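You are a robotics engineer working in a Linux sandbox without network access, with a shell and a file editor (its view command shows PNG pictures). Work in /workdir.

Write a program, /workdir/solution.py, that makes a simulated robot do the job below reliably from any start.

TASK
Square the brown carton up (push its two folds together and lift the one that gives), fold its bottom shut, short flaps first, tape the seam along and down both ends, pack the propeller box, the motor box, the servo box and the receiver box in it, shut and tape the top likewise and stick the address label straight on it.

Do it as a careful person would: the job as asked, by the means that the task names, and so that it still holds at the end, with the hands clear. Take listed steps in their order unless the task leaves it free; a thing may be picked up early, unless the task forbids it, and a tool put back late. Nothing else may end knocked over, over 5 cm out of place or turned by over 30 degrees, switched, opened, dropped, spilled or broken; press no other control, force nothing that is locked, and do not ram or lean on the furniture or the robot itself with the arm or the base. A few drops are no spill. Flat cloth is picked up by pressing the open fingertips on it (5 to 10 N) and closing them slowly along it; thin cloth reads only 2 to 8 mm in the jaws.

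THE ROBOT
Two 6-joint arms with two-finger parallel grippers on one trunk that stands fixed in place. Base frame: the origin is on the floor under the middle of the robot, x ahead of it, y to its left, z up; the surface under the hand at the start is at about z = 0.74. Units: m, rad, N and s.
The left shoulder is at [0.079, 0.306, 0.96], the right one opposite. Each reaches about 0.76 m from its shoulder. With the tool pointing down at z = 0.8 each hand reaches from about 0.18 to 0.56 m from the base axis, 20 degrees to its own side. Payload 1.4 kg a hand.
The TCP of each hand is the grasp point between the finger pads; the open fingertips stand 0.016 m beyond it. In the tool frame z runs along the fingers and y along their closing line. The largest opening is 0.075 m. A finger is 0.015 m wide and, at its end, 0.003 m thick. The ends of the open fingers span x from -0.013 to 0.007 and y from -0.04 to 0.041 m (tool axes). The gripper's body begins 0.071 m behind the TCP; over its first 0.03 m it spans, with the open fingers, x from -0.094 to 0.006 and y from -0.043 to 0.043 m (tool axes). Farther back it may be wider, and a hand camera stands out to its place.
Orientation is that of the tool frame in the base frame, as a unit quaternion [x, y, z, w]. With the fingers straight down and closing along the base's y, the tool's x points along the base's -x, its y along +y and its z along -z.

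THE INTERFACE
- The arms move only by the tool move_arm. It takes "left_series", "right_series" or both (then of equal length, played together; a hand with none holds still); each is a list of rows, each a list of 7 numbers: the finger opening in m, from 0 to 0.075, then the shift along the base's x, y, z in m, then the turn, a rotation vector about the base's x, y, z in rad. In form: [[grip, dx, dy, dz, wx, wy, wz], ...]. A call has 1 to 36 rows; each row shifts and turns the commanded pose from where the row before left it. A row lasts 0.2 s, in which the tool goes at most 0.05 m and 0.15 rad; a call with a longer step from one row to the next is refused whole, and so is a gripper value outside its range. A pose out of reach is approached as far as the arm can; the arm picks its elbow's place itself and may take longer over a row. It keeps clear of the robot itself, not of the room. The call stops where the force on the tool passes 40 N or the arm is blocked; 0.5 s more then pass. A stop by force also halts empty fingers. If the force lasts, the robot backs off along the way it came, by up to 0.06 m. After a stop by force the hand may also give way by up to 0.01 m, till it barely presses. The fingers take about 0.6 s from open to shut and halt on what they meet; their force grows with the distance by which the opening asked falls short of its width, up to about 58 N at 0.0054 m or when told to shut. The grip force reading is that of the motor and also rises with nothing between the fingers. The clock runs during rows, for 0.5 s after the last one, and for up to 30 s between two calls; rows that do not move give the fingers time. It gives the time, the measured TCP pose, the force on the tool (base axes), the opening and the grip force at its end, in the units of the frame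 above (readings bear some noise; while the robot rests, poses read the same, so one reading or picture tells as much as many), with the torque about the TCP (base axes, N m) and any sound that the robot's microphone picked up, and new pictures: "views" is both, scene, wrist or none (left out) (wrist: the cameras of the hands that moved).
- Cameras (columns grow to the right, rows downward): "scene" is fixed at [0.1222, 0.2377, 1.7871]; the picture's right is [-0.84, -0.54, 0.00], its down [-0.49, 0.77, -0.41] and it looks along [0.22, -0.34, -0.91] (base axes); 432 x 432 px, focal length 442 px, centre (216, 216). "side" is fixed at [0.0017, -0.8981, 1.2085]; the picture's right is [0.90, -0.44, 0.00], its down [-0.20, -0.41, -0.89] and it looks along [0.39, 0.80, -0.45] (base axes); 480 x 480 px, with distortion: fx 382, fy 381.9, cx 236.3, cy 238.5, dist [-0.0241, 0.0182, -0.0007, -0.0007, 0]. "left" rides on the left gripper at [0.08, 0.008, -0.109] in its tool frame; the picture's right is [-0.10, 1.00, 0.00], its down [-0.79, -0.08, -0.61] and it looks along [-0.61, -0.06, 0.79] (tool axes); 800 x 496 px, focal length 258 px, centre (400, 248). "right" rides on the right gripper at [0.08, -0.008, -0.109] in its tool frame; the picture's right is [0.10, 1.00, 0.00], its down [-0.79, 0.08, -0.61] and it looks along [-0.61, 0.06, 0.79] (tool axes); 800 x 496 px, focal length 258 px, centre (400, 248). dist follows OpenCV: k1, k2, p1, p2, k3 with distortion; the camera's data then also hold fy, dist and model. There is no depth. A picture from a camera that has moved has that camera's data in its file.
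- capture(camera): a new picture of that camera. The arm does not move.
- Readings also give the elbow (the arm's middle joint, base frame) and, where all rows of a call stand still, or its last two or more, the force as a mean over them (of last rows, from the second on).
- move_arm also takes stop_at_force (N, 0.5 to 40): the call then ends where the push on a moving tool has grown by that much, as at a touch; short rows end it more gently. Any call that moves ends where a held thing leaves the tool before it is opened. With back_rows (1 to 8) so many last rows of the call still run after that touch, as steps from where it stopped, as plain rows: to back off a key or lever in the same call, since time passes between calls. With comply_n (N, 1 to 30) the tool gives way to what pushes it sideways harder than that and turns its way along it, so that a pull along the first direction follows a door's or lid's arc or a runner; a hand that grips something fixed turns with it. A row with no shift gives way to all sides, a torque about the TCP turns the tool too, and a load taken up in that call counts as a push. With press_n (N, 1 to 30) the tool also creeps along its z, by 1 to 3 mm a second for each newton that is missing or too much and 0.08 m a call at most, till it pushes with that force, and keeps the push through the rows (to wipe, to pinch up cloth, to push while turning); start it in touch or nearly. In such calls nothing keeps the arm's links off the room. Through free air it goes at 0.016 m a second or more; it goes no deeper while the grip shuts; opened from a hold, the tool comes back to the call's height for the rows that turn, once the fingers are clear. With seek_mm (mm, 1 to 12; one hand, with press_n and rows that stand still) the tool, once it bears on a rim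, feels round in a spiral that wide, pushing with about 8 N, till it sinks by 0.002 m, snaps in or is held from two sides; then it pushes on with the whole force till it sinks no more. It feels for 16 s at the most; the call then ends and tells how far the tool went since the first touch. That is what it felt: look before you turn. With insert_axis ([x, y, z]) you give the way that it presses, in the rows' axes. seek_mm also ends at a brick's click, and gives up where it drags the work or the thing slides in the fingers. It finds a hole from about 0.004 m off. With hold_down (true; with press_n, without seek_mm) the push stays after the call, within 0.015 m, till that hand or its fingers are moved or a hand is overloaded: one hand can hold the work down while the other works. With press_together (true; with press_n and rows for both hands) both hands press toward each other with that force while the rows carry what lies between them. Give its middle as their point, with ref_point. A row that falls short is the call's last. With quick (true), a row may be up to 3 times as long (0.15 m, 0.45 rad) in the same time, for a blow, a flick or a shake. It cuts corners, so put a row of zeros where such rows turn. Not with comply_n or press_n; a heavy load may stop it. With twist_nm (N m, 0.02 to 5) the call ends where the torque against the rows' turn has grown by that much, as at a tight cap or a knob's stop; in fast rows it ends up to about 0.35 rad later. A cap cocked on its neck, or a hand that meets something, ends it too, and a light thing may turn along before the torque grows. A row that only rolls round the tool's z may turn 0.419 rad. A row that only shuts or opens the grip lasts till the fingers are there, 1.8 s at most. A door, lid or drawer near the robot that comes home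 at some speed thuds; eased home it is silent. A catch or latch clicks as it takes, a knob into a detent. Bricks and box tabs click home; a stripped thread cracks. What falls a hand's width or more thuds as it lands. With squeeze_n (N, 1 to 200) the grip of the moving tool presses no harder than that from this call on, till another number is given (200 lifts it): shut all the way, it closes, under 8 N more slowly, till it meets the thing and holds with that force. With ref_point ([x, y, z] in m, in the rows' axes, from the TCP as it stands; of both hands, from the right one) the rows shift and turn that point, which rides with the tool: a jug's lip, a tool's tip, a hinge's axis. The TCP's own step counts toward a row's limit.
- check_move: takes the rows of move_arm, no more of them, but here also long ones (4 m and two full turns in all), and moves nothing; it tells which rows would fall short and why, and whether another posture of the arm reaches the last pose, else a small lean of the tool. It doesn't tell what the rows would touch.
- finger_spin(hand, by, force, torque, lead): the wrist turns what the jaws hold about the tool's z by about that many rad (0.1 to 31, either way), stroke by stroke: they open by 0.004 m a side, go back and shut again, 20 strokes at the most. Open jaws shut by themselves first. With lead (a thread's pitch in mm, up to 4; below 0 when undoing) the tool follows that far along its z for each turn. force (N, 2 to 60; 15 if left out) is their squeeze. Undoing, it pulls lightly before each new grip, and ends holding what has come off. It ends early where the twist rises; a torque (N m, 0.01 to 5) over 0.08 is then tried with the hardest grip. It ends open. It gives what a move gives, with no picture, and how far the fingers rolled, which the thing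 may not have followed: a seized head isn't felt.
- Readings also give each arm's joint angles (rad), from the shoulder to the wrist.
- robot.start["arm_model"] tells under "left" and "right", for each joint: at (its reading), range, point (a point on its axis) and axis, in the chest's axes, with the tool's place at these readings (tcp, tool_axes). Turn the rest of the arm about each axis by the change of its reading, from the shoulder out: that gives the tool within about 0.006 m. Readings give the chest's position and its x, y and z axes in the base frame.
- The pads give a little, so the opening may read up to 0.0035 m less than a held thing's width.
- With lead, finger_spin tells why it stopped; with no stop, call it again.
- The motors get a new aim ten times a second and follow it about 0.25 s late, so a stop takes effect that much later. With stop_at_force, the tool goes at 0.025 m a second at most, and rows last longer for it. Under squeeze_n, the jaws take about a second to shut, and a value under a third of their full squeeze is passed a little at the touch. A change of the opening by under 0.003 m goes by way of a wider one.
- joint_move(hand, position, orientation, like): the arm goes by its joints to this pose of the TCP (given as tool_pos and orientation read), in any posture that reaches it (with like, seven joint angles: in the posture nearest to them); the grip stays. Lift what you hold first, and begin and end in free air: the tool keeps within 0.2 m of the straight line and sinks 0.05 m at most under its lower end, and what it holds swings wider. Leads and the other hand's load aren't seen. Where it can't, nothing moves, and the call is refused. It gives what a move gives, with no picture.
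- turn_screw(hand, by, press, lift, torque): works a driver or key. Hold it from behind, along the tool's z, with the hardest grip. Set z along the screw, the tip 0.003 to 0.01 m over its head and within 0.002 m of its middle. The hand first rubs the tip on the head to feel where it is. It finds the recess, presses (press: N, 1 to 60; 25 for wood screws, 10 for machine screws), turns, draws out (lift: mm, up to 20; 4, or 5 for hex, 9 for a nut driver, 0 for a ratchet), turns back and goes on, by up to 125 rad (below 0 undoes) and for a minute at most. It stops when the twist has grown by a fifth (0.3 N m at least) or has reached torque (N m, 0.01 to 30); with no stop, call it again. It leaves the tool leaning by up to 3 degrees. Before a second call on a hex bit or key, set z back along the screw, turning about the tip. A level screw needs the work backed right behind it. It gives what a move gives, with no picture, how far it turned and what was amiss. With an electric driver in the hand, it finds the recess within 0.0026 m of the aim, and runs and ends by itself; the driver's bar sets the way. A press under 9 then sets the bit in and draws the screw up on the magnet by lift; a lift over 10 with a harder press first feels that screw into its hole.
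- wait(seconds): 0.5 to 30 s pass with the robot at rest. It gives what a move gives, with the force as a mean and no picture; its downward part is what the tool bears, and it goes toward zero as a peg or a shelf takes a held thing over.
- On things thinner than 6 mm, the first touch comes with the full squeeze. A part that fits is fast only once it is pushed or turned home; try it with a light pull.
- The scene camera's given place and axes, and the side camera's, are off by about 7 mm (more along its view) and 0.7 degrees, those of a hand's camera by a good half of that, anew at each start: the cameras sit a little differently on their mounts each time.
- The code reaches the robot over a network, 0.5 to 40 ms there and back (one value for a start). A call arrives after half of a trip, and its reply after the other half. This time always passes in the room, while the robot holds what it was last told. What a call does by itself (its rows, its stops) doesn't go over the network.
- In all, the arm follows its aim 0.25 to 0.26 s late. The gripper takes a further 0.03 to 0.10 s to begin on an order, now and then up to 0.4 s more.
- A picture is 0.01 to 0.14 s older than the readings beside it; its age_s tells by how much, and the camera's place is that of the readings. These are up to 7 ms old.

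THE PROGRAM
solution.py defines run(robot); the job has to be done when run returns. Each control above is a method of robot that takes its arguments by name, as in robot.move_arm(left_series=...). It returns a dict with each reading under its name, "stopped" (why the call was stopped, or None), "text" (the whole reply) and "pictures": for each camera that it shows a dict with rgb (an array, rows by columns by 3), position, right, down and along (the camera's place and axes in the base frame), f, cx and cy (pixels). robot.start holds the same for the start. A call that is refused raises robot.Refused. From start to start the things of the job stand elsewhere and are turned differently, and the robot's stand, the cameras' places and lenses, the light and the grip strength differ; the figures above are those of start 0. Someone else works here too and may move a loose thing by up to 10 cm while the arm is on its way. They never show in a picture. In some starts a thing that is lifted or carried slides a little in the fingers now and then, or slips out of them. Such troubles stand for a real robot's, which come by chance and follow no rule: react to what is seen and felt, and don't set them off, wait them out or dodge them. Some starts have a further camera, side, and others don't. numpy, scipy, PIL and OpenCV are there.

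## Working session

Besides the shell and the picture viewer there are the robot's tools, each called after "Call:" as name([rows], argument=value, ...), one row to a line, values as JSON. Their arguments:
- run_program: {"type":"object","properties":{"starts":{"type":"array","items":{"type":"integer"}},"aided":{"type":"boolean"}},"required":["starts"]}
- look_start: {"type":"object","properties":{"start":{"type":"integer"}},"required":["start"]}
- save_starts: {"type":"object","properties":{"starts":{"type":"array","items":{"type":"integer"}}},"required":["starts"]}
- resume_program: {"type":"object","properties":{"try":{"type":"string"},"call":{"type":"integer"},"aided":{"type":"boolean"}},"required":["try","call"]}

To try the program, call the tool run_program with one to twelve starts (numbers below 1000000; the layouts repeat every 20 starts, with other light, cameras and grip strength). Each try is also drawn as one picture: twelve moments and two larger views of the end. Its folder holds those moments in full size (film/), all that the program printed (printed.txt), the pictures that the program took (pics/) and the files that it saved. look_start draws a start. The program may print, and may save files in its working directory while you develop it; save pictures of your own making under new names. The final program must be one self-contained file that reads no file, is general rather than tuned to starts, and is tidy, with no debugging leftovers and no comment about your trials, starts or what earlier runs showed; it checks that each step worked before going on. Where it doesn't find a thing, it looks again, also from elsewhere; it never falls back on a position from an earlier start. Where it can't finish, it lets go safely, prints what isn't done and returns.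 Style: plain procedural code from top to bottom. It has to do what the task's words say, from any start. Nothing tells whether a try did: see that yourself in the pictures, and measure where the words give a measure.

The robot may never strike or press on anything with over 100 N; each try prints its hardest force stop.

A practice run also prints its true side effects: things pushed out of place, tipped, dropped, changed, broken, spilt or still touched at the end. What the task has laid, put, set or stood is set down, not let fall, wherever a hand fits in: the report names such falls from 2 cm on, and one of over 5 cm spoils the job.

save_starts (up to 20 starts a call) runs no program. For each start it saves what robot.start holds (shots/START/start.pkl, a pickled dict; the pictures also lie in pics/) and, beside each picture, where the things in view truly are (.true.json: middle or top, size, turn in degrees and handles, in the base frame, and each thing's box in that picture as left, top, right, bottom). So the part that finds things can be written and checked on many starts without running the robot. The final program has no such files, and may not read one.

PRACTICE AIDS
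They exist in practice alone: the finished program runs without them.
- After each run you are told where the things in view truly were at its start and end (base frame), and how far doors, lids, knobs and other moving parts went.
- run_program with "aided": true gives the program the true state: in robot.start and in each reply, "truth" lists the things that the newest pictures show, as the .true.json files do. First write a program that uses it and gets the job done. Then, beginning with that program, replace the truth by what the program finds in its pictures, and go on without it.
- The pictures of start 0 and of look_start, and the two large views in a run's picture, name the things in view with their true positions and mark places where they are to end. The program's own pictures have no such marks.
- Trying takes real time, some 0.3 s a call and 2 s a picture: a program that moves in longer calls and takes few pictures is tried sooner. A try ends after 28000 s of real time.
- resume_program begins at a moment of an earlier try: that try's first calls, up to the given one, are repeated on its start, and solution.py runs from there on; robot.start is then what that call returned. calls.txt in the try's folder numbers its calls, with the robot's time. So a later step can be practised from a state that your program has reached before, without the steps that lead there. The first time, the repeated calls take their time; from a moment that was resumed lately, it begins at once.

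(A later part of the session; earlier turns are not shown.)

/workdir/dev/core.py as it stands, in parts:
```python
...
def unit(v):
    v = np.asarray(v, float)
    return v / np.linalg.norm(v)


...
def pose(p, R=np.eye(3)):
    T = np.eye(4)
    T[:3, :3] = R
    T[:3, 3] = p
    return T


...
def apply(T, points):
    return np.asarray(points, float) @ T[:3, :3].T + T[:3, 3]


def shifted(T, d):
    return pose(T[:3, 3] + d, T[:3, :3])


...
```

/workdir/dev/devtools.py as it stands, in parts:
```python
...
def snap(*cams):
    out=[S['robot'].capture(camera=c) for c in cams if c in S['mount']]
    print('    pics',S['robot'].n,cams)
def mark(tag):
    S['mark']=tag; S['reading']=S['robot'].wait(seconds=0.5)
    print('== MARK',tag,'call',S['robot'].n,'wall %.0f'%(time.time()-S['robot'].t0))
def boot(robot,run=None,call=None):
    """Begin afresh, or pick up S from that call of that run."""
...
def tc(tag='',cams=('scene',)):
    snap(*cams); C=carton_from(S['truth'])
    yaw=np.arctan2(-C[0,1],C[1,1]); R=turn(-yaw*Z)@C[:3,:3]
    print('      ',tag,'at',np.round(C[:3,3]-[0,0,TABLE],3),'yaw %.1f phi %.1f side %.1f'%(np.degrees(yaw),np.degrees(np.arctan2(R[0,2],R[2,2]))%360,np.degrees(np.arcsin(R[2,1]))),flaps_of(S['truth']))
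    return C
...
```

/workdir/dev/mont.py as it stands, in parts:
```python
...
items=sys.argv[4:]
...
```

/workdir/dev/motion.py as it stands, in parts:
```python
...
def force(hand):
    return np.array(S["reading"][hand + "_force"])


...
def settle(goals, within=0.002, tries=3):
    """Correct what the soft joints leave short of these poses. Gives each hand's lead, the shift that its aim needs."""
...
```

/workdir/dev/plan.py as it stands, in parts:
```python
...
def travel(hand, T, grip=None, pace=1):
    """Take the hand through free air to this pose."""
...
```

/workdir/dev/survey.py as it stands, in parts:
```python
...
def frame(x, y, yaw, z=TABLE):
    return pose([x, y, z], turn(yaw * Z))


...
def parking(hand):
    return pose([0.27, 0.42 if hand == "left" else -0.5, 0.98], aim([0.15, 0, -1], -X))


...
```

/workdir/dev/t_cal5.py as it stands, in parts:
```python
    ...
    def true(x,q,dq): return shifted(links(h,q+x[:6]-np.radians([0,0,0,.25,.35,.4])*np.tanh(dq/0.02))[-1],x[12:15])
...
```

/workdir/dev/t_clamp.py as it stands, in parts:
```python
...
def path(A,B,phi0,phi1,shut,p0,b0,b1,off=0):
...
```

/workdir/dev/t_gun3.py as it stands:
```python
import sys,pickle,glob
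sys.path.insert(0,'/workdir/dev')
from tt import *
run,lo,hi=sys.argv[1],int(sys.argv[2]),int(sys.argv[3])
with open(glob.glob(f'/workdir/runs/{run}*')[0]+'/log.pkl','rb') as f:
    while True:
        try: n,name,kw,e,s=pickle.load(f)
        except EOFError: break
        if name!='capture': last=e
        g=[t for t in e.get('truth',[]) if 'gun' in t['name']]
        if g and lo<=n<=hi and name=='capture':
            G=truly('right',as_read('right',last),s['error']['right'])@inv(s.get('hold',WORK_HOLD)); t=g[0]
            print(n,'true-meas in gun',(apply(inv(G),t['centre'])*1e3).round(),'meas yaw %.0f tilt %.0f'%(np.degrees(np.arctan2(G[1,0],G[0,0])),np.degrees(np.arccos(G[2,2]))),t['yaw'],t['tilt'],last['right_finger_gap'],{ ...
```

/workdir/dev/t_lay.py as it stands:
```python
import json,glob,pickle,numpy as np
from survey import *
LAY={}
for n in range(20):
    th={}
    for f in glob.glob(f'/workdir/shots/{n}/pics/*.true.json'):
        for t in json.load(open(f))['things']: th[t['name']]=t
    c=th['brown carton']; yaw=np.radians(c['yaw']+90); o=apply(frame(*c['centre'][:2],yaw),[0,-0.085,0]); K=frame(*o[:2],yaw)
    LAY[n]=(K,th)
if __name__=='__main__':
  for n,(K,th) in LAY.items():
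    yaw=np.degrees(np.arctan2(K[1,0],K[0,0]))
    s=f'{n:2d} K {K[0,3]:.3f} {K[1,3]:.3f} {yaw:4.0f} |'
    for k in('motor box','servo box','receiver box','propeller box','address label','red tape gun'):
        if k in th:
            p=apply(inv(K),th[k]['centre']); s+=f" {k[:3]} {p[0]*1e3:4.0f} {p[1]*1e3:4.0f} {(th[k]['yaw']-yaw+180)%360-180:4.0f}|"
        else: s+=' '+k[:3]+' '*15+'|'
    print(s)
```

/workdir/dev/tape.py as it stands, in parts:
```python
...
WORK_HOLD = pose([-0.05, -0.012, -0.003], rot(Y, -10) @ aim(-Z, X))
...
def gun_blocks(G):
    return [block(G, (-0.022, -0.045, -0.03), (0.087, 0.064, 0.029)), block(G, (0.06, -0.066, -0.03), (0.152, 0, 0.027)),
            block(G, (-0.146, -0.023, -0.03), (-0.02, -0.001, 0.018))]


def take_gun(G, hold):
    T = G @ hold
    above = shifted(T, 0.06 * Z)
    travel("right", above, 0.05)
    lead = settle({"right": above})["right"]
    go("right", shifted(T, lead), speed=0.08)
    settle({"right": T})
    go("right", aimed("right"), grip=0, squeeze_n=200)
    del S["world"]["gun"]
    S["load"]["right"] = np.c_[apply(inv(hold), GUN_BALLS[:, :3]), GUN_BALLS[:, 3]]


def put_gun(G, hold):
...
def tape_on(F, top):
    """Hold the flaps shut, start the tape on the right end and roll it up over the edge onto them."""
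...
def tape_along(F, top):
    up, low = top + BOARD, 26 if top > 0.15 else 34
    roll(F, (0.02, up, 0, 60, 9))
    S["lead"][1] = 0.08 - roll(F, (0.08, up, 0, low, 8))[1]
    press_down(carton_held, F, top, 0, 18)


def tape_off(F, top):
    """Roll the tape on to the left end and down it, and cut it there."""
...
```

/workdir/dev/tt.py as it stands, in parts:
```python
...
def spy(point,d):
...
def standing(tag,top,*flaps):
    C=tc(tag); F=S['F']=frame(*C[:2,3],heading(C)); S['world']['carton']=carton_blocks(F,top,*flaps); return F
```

View /workdir/tmp/m.png

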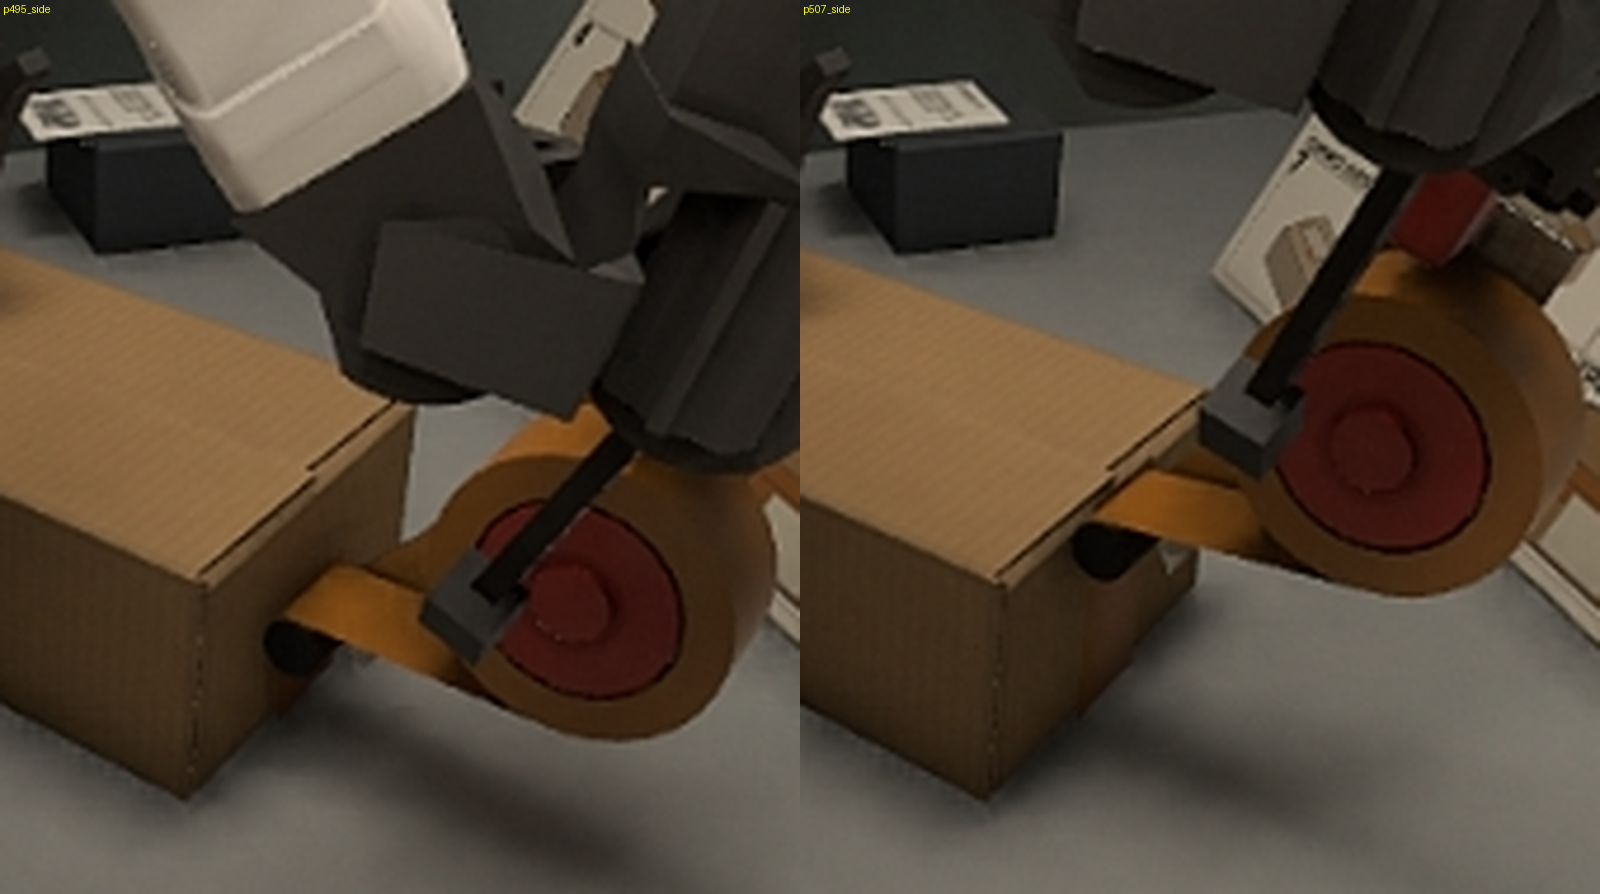

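```bash
cd /workdir; sed -i 's/    travel("right", above, 0.05)/    travel("right", above, OPEN)/' dev/tape.py; python3 - <<'E'
s=open('/workdir/dev/tape.py').read()
s=s.replace("""    lead = settle({"right": above})["right"]
    go("right", shifted(T, lead), speed=0.08)
    settle({"right": T})
""","""    lead = settle({"right": above})["right"]
    DBG[0]("above")
    go("right", shifted(T, lead), speed=0.08)
    settle({"right": T})
    DBG[0]("round")
""")
open('/workdir/dev/tape.py','w').write(s)
E
cat > solution.py <<'E'
import sys; sys.path.insert(0,'/workdir/dev')
from tt import *
def run(robot):
    boot(robot,'060',473); robot=S['robot']; robot.quiet=True; top=0.1045
    F=standing('long',top,53,53,90,90)
    G=pose([0.387,-0.451,0.769],rot(Z,21)); S['world']['gun']=gun_blocks(G)
    travel('left',parking('left'))
    DBG[0]=lambda *a: snap('right')
    take_gun(G,WORK_HOLD); S['hold']=WORK_HOLD; snap('right')
    go('right',shifted(G@WORK_HOLD,0.05*Z),speed=0.06); snap('right'); mark('gun')
    def dbg(*a):
        print(*[np.round(v,3) for v in a if not isinstance(v,str)],S['reading'].get('heard'),np.round(force('right')))
        if isinstance(a[0],str) or a[0][4]>5: tc('',('side',))
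    DBG[0]=dbg
    tape_on(F,top); snap('right'); mark('on')
    tape_along(F,top); mark('along')
    tape_off(F,top); mark('taped')
    F=standing('taped',top,90,90,90,90)
    travel('right',shifted(G@WORK_HOLD,0.05*Z),pace=0.7)
    put_gun(G,WORK_HOLD); travel('right',parking('right')); mark('gun down')
    spy(apply(F,[0,END,top-0.03]),F[:3,:3]@[0.05,0.2,0.12]); snap('left','scene','side')
E
```

```text
(no output)
```

Call:
resume_program(try="060_start2", call=473, aided=true)

```text
start 2: the program ran to its end; ended at 922 s after 89 calls; force stops 0; side effects: none; picture: runs/062_start2/film.png
truly, at the start (base frame, m): brown carton middle [0.401, -0.038, 0.742], turned -103.0 degrees; propeller box middle [0.577, -0.165, 0.757], turned -105.0 degrees; brown carton inside top [0.357, -0.029, 0.828], turned -103.0 degrees; motor box middle [0.305, 0.18, 0.76], turned 82.0 degrees; servo box middle [0.456, 0.267, 0.758], turned -66.0 degrees; receiver box middle [0.465, 0.155, 0.753], turned 115.0 degrees; address label middle [0.581, 0.193, 0.815], turned -103.0 degrees; brown carton back bottom flap middle [0.272, -0.184, 0.752], turned to 0.0 degrees (shut 90.0, open 0.0); brown carton back wall middle [0.364, -0.204, 0.752], turned to 178.0 degrees (shut 90.0, open 0.0); brown carton front bottom flap middle [0.309, -0.018, 0.742], turned to 0.0 degrees (shut 90.0, open 0.0); brown carton right bottom flap middle [0.268, -0.219, 0.745], turned to -0.0 degrees (shut 90.0, open 0.0); brown carton left bottom flap middle [0.321, 0.016, 0.749], turned to 0.0 degrees (shut 90.0, open 0.0); brown carton right wall middle [0.356, -0.239, 0.745], turned to 2.0 degrees (shut 90.0, open 0.0); brown carton left wall middle [0.409, -0.004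, 0.749], turned to 2.0 degrees (shut 90.0, open 0.0); brown carton back top flap middle [0.455, -0.225, 0.752], turned to 0.0 degrees (shut 90.0, open 0.0); brown carton front top flap middle [0.493, -0.059, 0.742], turned to 0.0 degrees (shut 90.0, open 0.0)
truly, at the end (base frame, m): brown carton middle [0.45, -0.14, 0.792], turned -67.0 degrees; address label middle [0.581, 0.193, 0.815], turned -103.0 degrees; brown carton left wall middle [0.324, -0.065, 0.792], turned to 87.8 degrees (shut 90.0, open 0.0); brown carton left top flap middle [0.343, -0.104, 0.839], turned to 90.0 degrees (shut 90.0, open 0.0); brown carton front top flap middle [0.411, -0.157, 0.843], turned to 90.3 degrees (shut 90.0, open 0.0); brown carton back top flap middle [0.333, -0.197, 0.843], turned to 90.2 degrees (shut 90.0, open 0.0); brown carton back wall middle [0.293, -0.214, 0.792], turned to 92.2 degrees (shut 90.0, open 0.0); red tape gun middle [0.395, -0.445, 0.769], turned 21.0 degrees; brown carton right top flap middle [0.401, -0.25, 0.839], turned to 90.0 degrees (shut 90.0, open 0.0); brown carton right wall middle [0.419, -0.289, 0.792], turned to 87.8 degrees (shut 90.0, open 0.0); label feeder middle [0.607, 0.187, 0.777], turned -103.0 degrees; folded t-shirt middle [0.063, -0.777, 0.769], turned 169.0 degrees; folded t-shirt middle [0.072, -0.782, 0.749], turned 166.0 degrees; washing basket middle [0.444, -0.802, 0.775], turned 167.0 degrees
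truly, parts that move: brown carton back bottom flap turns from 90 (shut) to 0 (open) degrees: 0 at the start, 0 to 90 on the way, 90 at the end; brown carton back wall turns from 90 (shut) to 0 (open) degrees: 178 at the start, 92.2 to 178 on the way, 92.2 at the end; brown carton front bottom flap turns from 90 (shut) to 0 (open) degrees: 0 at the start, 0 to 90 on the way, 90 at the end; brown carton right bottom flap turns from 90 (shut) to 0 (open) degrees: -0 at the start, -0 to 89.8 on the way, 89.7 at the end; brown carton left bottom flap turns from 90 (shut) to 0 (open) degrees: 0 at the start, 0 to 0 on the way, 0 at the end; brown carton right wall turns from 90 (shut) to 0 (open) degrees: 2 at the start, 2 to 87.8 on the way, 87.8 at the end; brown carton left wall turns from 90 (shut) to 0 (open) degrees: 2 at the start, 2 to 87.8 on the way, 87.8 at the end; brown carton back top flap turns from 90 (shut) to 0 (open) degrees: 0 at the start, 0 to 90.3 on the way, 90.2 at the end
```

```bash
cd /workdir; dev/V 6 320 side:120,100,400,380 | grep -v "^        at.*BT=.. BW=92 FB=90 FT=90 LT=90 LW=88 RB=90 RT=90 RW=88$"; python3 dev/t_gun3.py 062 476 570 | cut -c1-90
```

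```text
resumed; off by [array([0. , 0.4, 0. ]), array([0., 0., 0.])]
       long at [ 0.364 -0.159  0.052] yaw 24.8 phi 0.1 side 0.0 BT=52 BW=92 FB=90 FT=53 LT=89 LW=88 RB=90 RT=89 RW=88
== MARK gun call 489 wall 19
[ -0.124   0.043 -90.    120.      0.      0.015] [-0.004 -0.146  0.045] [0.002 0.    0.   ] None [ 2. -2. -7.]
[ -0.124   0.043 -90.    120.      0.      0.004] [-0.001 -0.137  0.043] [ 0.003  0.    -0.002] None [ 3. -2. -6.]
#497 t=831.5 R e=[ 15 -32  -2] a=16.1 F=[ 4 -9 -3] g=0.0219  {'heard': 'rip'}
[ -0.124   0.043 -90.    120.      8.   ] [-0.    -0.129  0.044] [ 0.003  0.    -0.002] rip [ 4. -9. -3.]
#499 t=833.3 R e=[ 15 -31  -4] a=15.9 F=[ 4 -8 -7] g=0.0219  {'heard': 'snap, rip'}
[ -0.124   0.088 -90.    120.      8.   ] [ 0.    -0.129  0.088] [ 0.003  0.    -0.002] snap, rip [ 4. -8. -7.]
#501 t=834.9 R e=[ 12 -28   2] a=12.5 F=[ 6 -8 -4] g=0.0219  {'heard': 'rip'}
[ -0.124   0.102 -90.    112.      7.   ] [ 0.003 -0.124  0.11 ] [ 0.001  0.    -0.002] rip [ 6. -8. -4.]
[ -0.124   0.108 -90.    112.      7.   ] [ 0.    -0.123  0.114] [ 0.001  0.    -0.002] None [ 4. -6. -3.]
[ -0.124   0.114 -90.    112.      7.   ] [-0.02  -0.071  0.135] [ 0.013  0.    -0.002] None [-0.  0. -7.]
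[ -0.104   0.108   0.    100.      0.      0.004] [ 0.015 -0.098  0.131] [0.004 0.    0.   ] None [ 3. -2. -3.]
#508 t=841.1 R e=[ 0 -2 12] a=4.6 F=[ 2 -1  5] g=0.0219  {'heard': 'rip'}
[-0.1    0.108  0.    90.     9.   ] [-0.002 -0.09   0.115] [0.005 0.    0.   ] rip [ 2. -1.  5.]
#510 t=843.3 R e=[ 3 -2 21] a=6.2 F=[ 1 -2  7] g=0.0219  {'heard': 'rip'}
[-0.07   0.108  0.    82.     9.   ] [-0.002 -0.063  0.113] [0.006 0.    0.   ] rip [ 1. -2.  7.]
#512 t=845.0 R e=[ 4 -1 23] a=7.1 F=[2 0 7] g=0.0219  {'heard': 'rip'}
[-0.04   0.108  0.    80.     9.   ] [-0.001 -0.038  0.113] [0.007 0.    0.   ] rip [ 2. -0.  7.]
== MARK on call 517 wall 90
#518 t=855.9 R e=[-1 -3 10] a=3.8 F=[ 0 -2  4] g=0.0218  {'heard': 'rip, rip, rip'}
[ 0.02   0.108  0.    60.     9.   ] [-0.003  0.016  0.111] [0.009 0.    0.   ] rip, rip, rip [ 0. -2.  4.]
#520 t=860.1 R e=[ -4 -10  -5] a=4.7 F=[ 0 -3  3] g=0.0218  {'heard': 'rip, rip'}
[ 0.08   0.108  0.    34.     8.   ] [0.004 0.081 0.108] [0.007 0.    0.   ] rip, rip [ 0. -3.  3.]
== MARK along call 527 wall 122
#528 t=872.8 R e=[-3 -7 -2] a=3.7 F=[ 0 -3  2] g=0.0218  {'heard': 'rip'}
[ 0.095  0.108  0.    34.     8.   ] [0.007 0.101 0.109] [ 0.002 -0.001  0.   ] rip [ 0. -3.  2.]
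#530 t=874.1 R e=[-3 -4 -1] a=2.2 F=[ 0 -2  0] g=0.0218  {'heard': 'rip'}
[ 0.115  0.108  0.    34.     7.   ] [0.006 0.126 0.109] [-0.001 -0.001  0.   ] rip [-0. -2.  0.]
[ 0.124  0.108  0.    34.     7.   ] [0.004 0.149 0.097] [-0.004 -0.001  0.   ] None [-1. -4. -4.]
[ 0.124  0.073 90.    34.     0.     0.004] [-0.004  0.143  0.069] [-0.002  0.     0.   ] None [-0. -2. -3.]
#535 t=879.0 R e=[-9 26 -5] a=20.2 F=[-5  7 -3] g=0.0221  {'heard': 'rip'}
[ 0.124  0.069 90.    34.     8.   ] [-0.002  0.135  0.069] [-0.001  0.     0.003] rip [-5.  7. -3.]
[ 0.124  0.052 90.    34.     8.   ] [0.    0.131 0.06 ] [-0.001  0.     0.003] None [-8.  8.  0.]
#539 t=881.5 R e=[-10  29  -1] a=18.4 F=[-6  8  1] g=0.0221  {'heard': 'rip, snap, rip'}
[ 0.124  0.035 90.    34.     8.   ] [0.001 0.131 0.044] [-0.001  0.     0.003] rip, snap, rip [-6.  8.  1.]
rip, snap, rip [-6.  8.  1.]
[ 0.124  0.035 90.    34.     0.     0.004] [-0.001  0.14   0.041] [-0.001  0.     0.003] None [ 0. -2. -2.]
[ 0.124  0.035 90.    66.     1.   ] [0.005 0.137 0.044] [-0.004  0.     0.003] None [ 0.  5. -4.]
#546 t=895.2 R e=[ -5  -2 -10] a=1.6 F=[ 0  1 -7] g=0.0217  {'heard': 'snap'}
[ 0.124  0.168 90.    70.     0.     0.06 ] [-0.     0.199  0.173] [-0.004  0.     0.003] snap [ 0.  1. -7.]
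== MARK taped call 547 wall 161
       taped at [ 0.372 -0.177  0.052] yaw 23.9 phi 359.9 side -0.0 BT=90 BW=92 FT=90 LT=90 LW=88 RT=90
#554 t=910.8 R e=[-9 -5  6] a=0.8 F=[-2  0  0] g=0.0217  {'right hand out of reach, approached as far as the arm can': 'row 3 (row 3: joint 6 at its end (1 is at the shoulder); short by 0.008 m and 0.017 rad)'}
== MARK gun down call 558 wall 182
spy 0.44999999999999996
(1920, 960)
479 true-meas in gun [  0.   1. -58.] meas yaw 21 tilt 1 21.0 0 0.0744 {'foot_top_z': [0.7
484 true-meas in gun [-2.  3. -1.] meas yaw 20 tilt 0 21.0 0 0.0744 {'foot_top_z': [0.74, 
486 true-meas in gun [-1.  9. -1.] meas yaw 20 tilt 1 20.0 0 0.0218 {'foot_top_z': [0.74, 
488 true-meas in gun [-0. 10. -2.] meas yaw 19 tilt 3 19.0 4 0.0218 {'foot_top_z': [0.769,
498 true-meas in gun [-5.  4. -3.] meas yaw 114 tilt 90 111.0 91 0.0219 {'foot_top_z': [0.
500 true-meas in gun [-5.  4. -3.] meas yaw 114 tilt 90 111.0 91 0.0219 {'foot_top_z': [0.
502 true-meas in gun [-5.  5. -2.] meas yaw 112 tilt 90 109.0 92 0.0219 {'foot_top_z': [0.
504 true-meas in gun [-5.  4. -2.] meas yaw 113 tilt 90 110.0 91 0.0219 {'foot_top_z': [0.
506 true-meas in gun [-3.  2. -2.] meas yaw 120 tilt 87 119.0 88 0.0219 {'foot_top_z': [0.
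509 true-meas in gun [-5.  2. -2.] meas yaw 114 tilt 90 103.0 91 0.0219 {'foot_top_z': [0.
511 true-meas in gun [-6.  2. -2.] meas yaw -67 tilt 90 -59.0 91 0.0219 {'foot_top_z': [0.
513 true-meas in gun [-6.  2. -2.] meas yaw -66 tilt 90 -62.0 91 0.0219 {'foot_top_z': [0.
516 true-meas in gun [-6.  3. -2.] meas yaw -65 tilt 90 -62.0 91 0.0219 {'foot_top_z': [0.
519 true-meas in gun [-6.  4. -2.] meas yaw -67 tilt 90 -65.0 90 0.0218 {'foot_top_z': [0.
521 true-meas in gun [-5.  4. -3.] meas yaw -65 tilt 91 -64.0 91 0.0218 {'foot_top_z': [0.
529 true-meas in gun [-5.  3. -2.] meas yaw -64 tilt 92 -63.0 92 0.0218 {'foot_top_z': [0.
531 true-meas in gun [-4.  3. -2.] meas yaw -63 tilt 93 -62.0 93 0.0218 {'foot_top_z': [0.
533 true-meas in gun [-4.  2. -3.] meas yaw -62 tilt 93 -61.0 94 0.0218 {'foot_top_z': [0.
536 true-meas in gun [-8.  1. -1.] meas yaw -63 tilt 92 -62.0 93 0.0221 {'foot_top_z': [0.
538 true-meas in gun [-9.  1. -0.] meas yaw -63 tilt 92 -62.0 93 0.0221 {'foot_top_z': [0.
540 true-meas in gun [-8.  2. -1.] meas yaw -63 tilt 92 -62.0 94 0.0221 {'foot_top_z': [0.
541 true-meas in gun [-8.  2. -1.] meas yaw -63 tilt 92 -62.0 94 0.0221 {'foot_top_z': [0.
548 true-meas in gun [ 4. -3.  1.] meas yaw -61 tilt 92 -60.0 92 0.0217 {'foot_top_z': [0.
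560 true-meas in gun [ -98.  -70. -240.] meas yaw 179 tilt 18 21.0 0 0.0501 {'foot_top_z':
561 true-meas in gun [ -98.  -70. -240.] meas yaw 179 tilt 18 21.0 0 0.0501 {'foot_top_z':
562 true-meas in gun [ -98.  -70. -240.] meas yaw 179 tilt 18 21.0 0 0.0501 {'foot_top_z':
```

View /workdir/tmp/m.png

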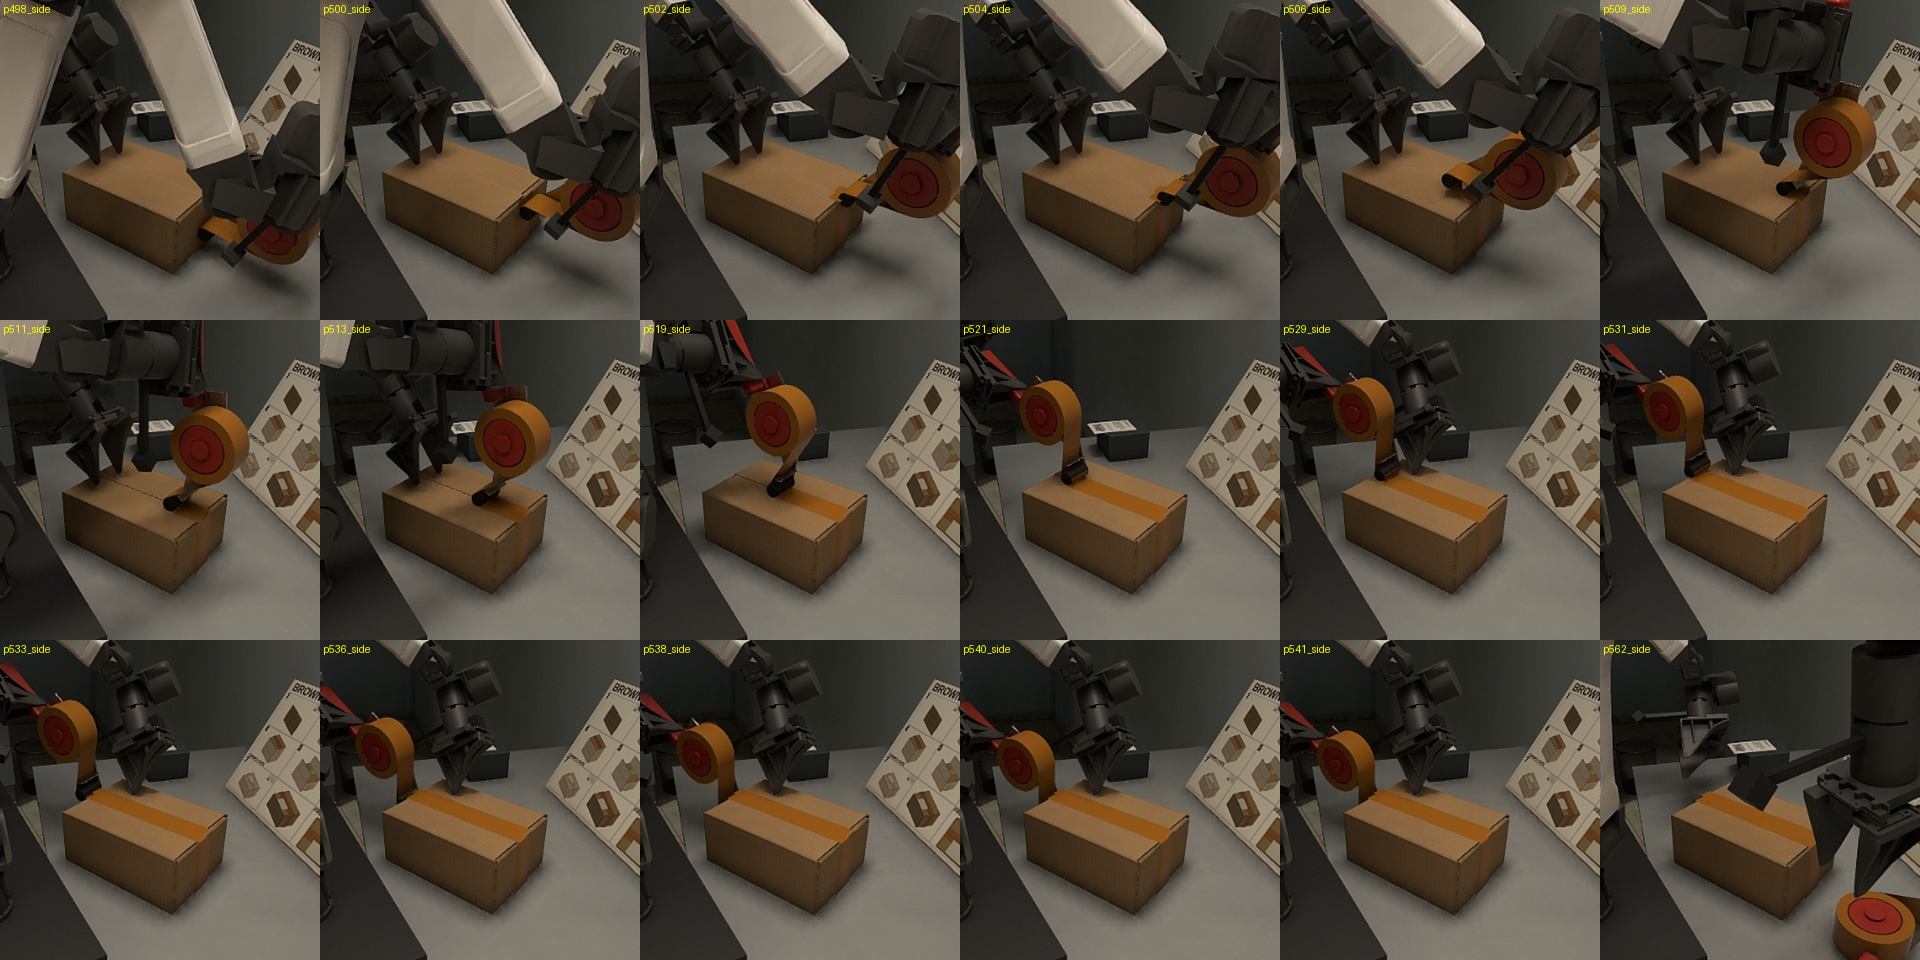

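```bash
cd /workdir; python3 dev/mont.py 062 2 800 560:200,50,600,400 562:200,190,340,313 479 484 488 514
```

```text
(1600, 1694)
```

View /workdir/tmp/m.png

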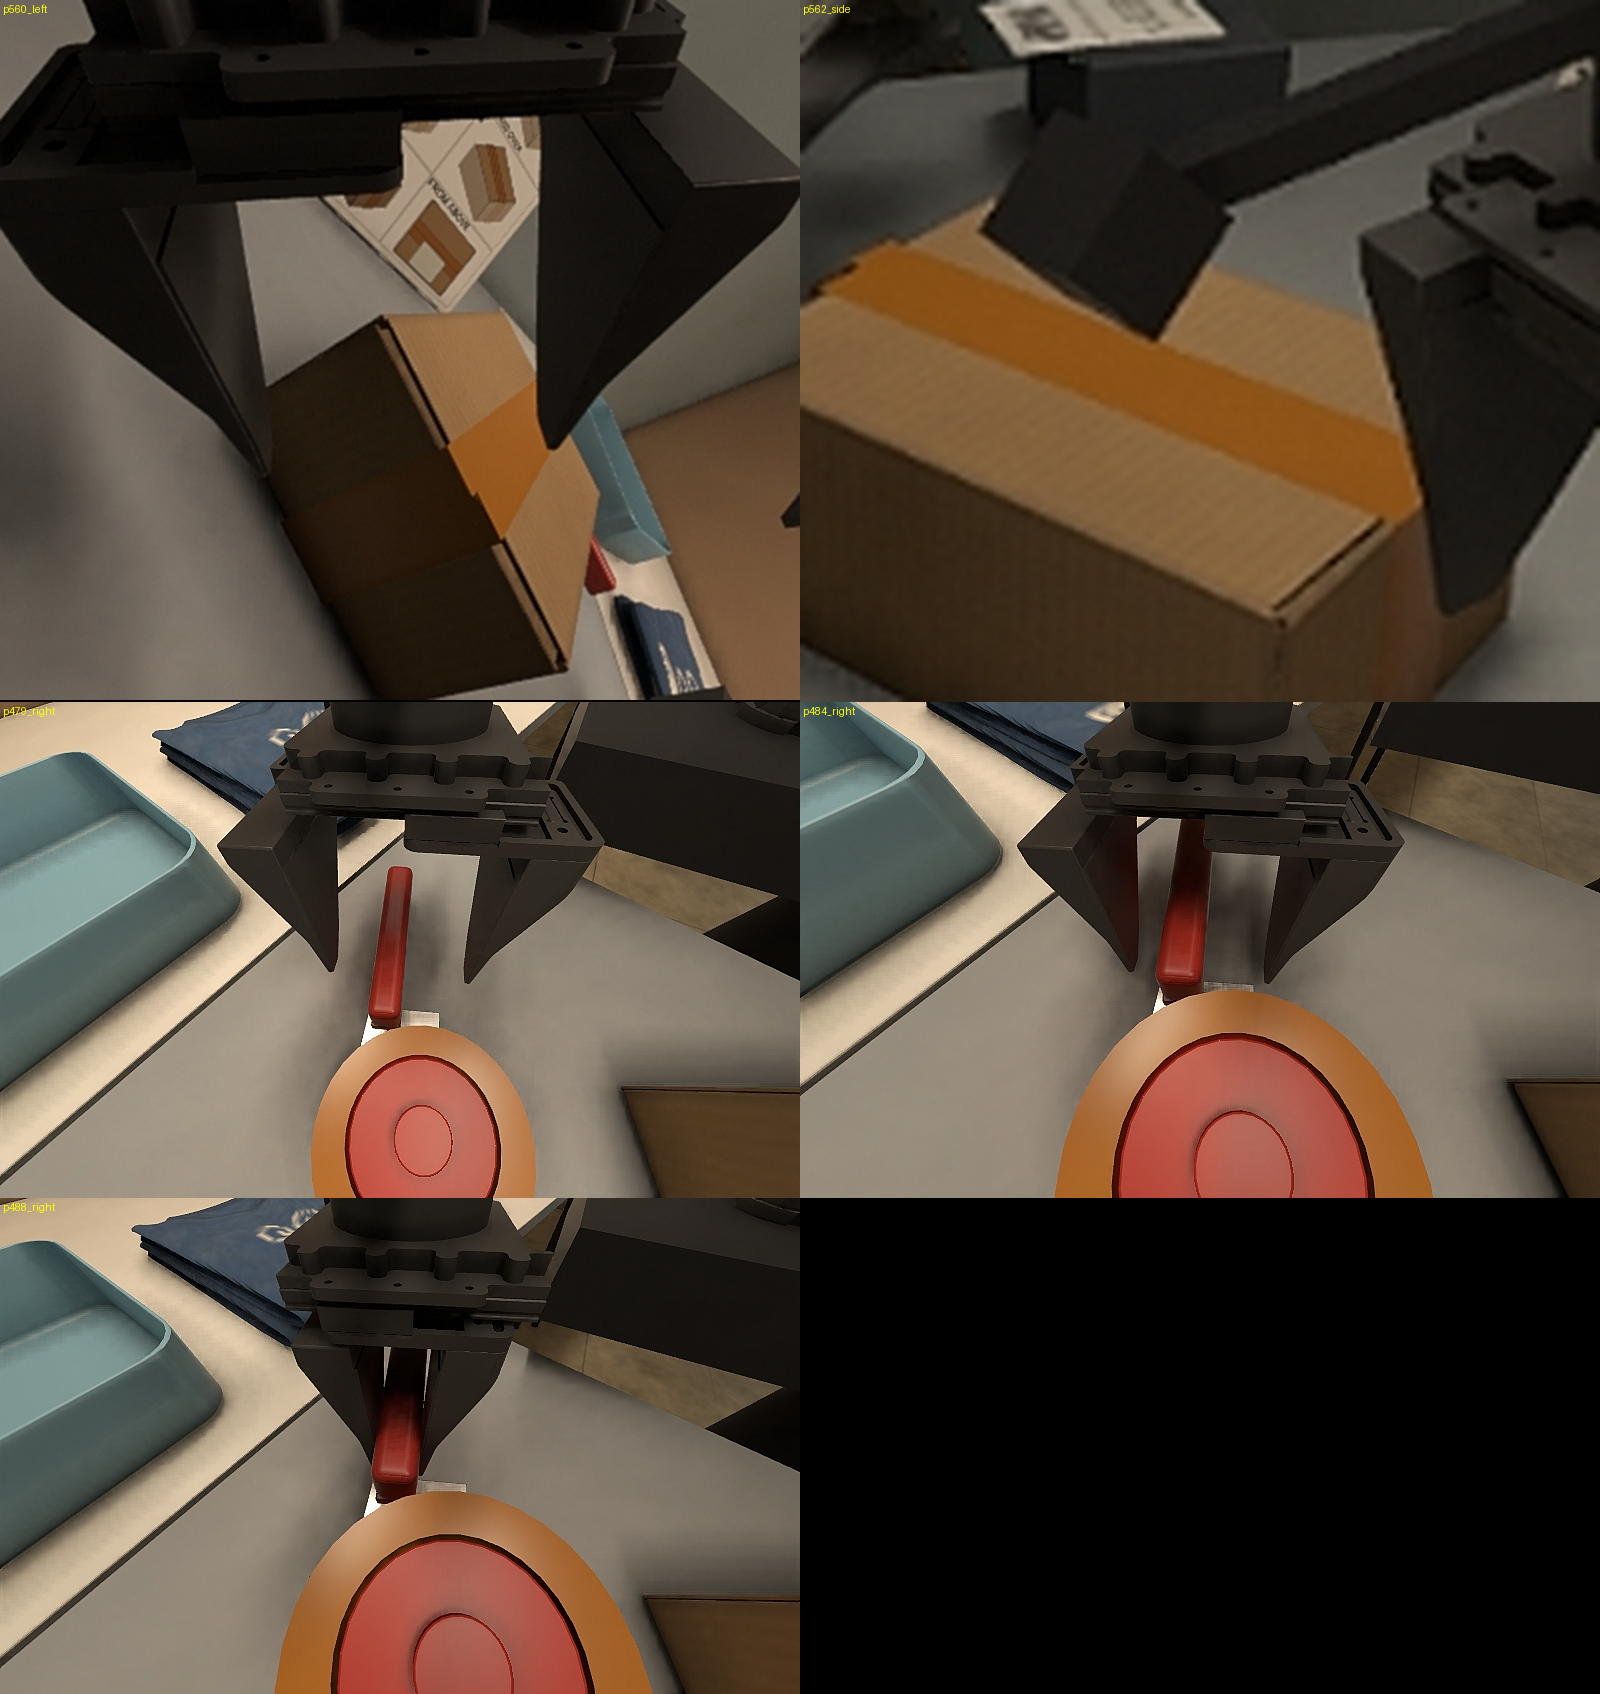

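```bash
cd /workdir; ls tmp | head -50; python3 - <<'E'
import glob,json,numpy as np
best=[]
for f in glob.glob('/workdir/shots/*/pics/*.true.json'):
    for t in json.load(open(f))['things']:
        if 'leaflet' in t['name']:
            b=t['box']; best.append(((b[2]-b[0])*(b[3]-b[1]),f,b))
best.sort(reverse=True)
for b in best[:6]: print(b)
E
```

```text
a.png
a.py
b.png
cal.pkl
cal2.pkl
ck
dry
m.png
m0.png
m1.png
s0_left.png
s0_right.png
s0_scene.png
s0_side.png
sight_006_start2.pkl
sight_006_start9.pkl
sight_007_start0.pkl
sight_007_start1.pkl
sight_007_start2.pkl
sight_007_start9.pkl
sol_30.py
```

```bash
cd /workdir; python3 - <<'E'
import glob,pickle,numpy as np,sys
sys.path.insert(0,'dev')
from tt import *
from t_lay import LAY
# rectify leaflet from all wrist pictures of start 2, choose the sharpest
best=[]
for d in glob.glob('/workdir/runs/*start2'):
    try: f=open(d+'/log.pkl','rb')
    except: continue
    while True:
        try: n,name,kw,e,s=pickle.load(f)
        except Exception: break
        for c,p in e.get('pictures',{}).items():
            if c in HANDS and name=='capture':
                v=np.array([0.747,-0.203,0.873])-p['position']; 
                best.append((np.linalg.norm(v)/max(0.01,unit(v)@p['along'])**2,d,n,c))
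best.sort(); print(best[:8])
E
```

```text
[(np.float64(0.6287260662114322), '/workdir/runs/053_start2', 234, 'left'), (np.float64(0.6708754653476005), '/workdir/runs/008_start2', 21, 'right'), (np.float64(0.6970814495523604), '/workdir/runs/008_start2', 6, 'left'), (np.float64(0.7314168183769255), '/workdir/runs/008_start2', 33, 'right'), (np.float64(0.7315203538691483), '/workdir/runs/008_start2', 35, 'right'), (np.float64(0.7406049537844047), '/workdir/runs/006_start2', 86, 'right'), (np.float64(0.7456540987136097), '/workdir/runs/007_start2', 14, 'left'), (np.float64(0.7661922244294848), '/workdir/runs/006_start2', 62, 'right')]
```

```bash
cd /workdir; ls runs/053_start2/*.png; python3 dev/mont.py 053 2 800 232 234 236 238; python3 - <<'E'
import sys; sys.path.insert(0,'/workdir/dev')
from tt import *
from t_lay import LAY
for n,(K,th) in LAY.items():
    l,f=th.get('address label'),th.get('label feeder')
    if l and f:
        L=frame(*l['centre'][:2],np.radians(l['yaw']))
        tab=apply(L,[0,-0.05,0]); d=tab[:2]-[0.06,0.3]
        print(n,l['centre'],l['yaw'],'feeder in L',(apply(inv(L),f['centre'])*1e3).round(),f['size'],f['yaw']-l['yaw'],'tab r %.2f az %.0f, inward az %.0f'%(np.linalg.norm(d),np.degrees(np.arctan2(d[1],d[0])),l['yaw']+90))
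print(l)
E
```

```text
runs/053_start2/film.png
runs/053_start2/p221_scene.png
runs/053_start2/p232_left.png
runs/053_start2/p234_left.png
runs/053_start2/p236_left.png
runs/053_start2/p238_left.png
(1600, 992)
6 [0.643, 0.128, 0.815] -92.0 feeder in L [ 0. 26. 37.] [0.12, 0.118, 0.075] 0.0 tab r 0.56 az -18, inward az -2
7 [0.531, 0.143, 0.815] -103.0 feeder in L [-0. 27. 37.] [0.12, 0.118, 0.075] 0.0 tab r 0.45 az -19, inward az -13
11 [0.514, 0.22, 0.815] -121.0 feeder in L [ 0. 27. 37.] [0.12, 0.118, 0.075] 0.0 tab r 0.41 az -8, inward az -31
13 [0.597, 0.176, 0.815] -113.0 feeder in L [ 1. 26. 37.] [0.12, 0.118, 0.075] 0.0 tab r 0.50 az -12, inward az -23
{'name': 'address label', 'centre': [0.581, 0.093, 0.815], 'size': [0.076, 0.114, 0.0], 'yaw': -103.0, 'tilt': 0, 'foot_top_z': [0.814, 0.816], 'box': [191, 341, 222, 380]}
```

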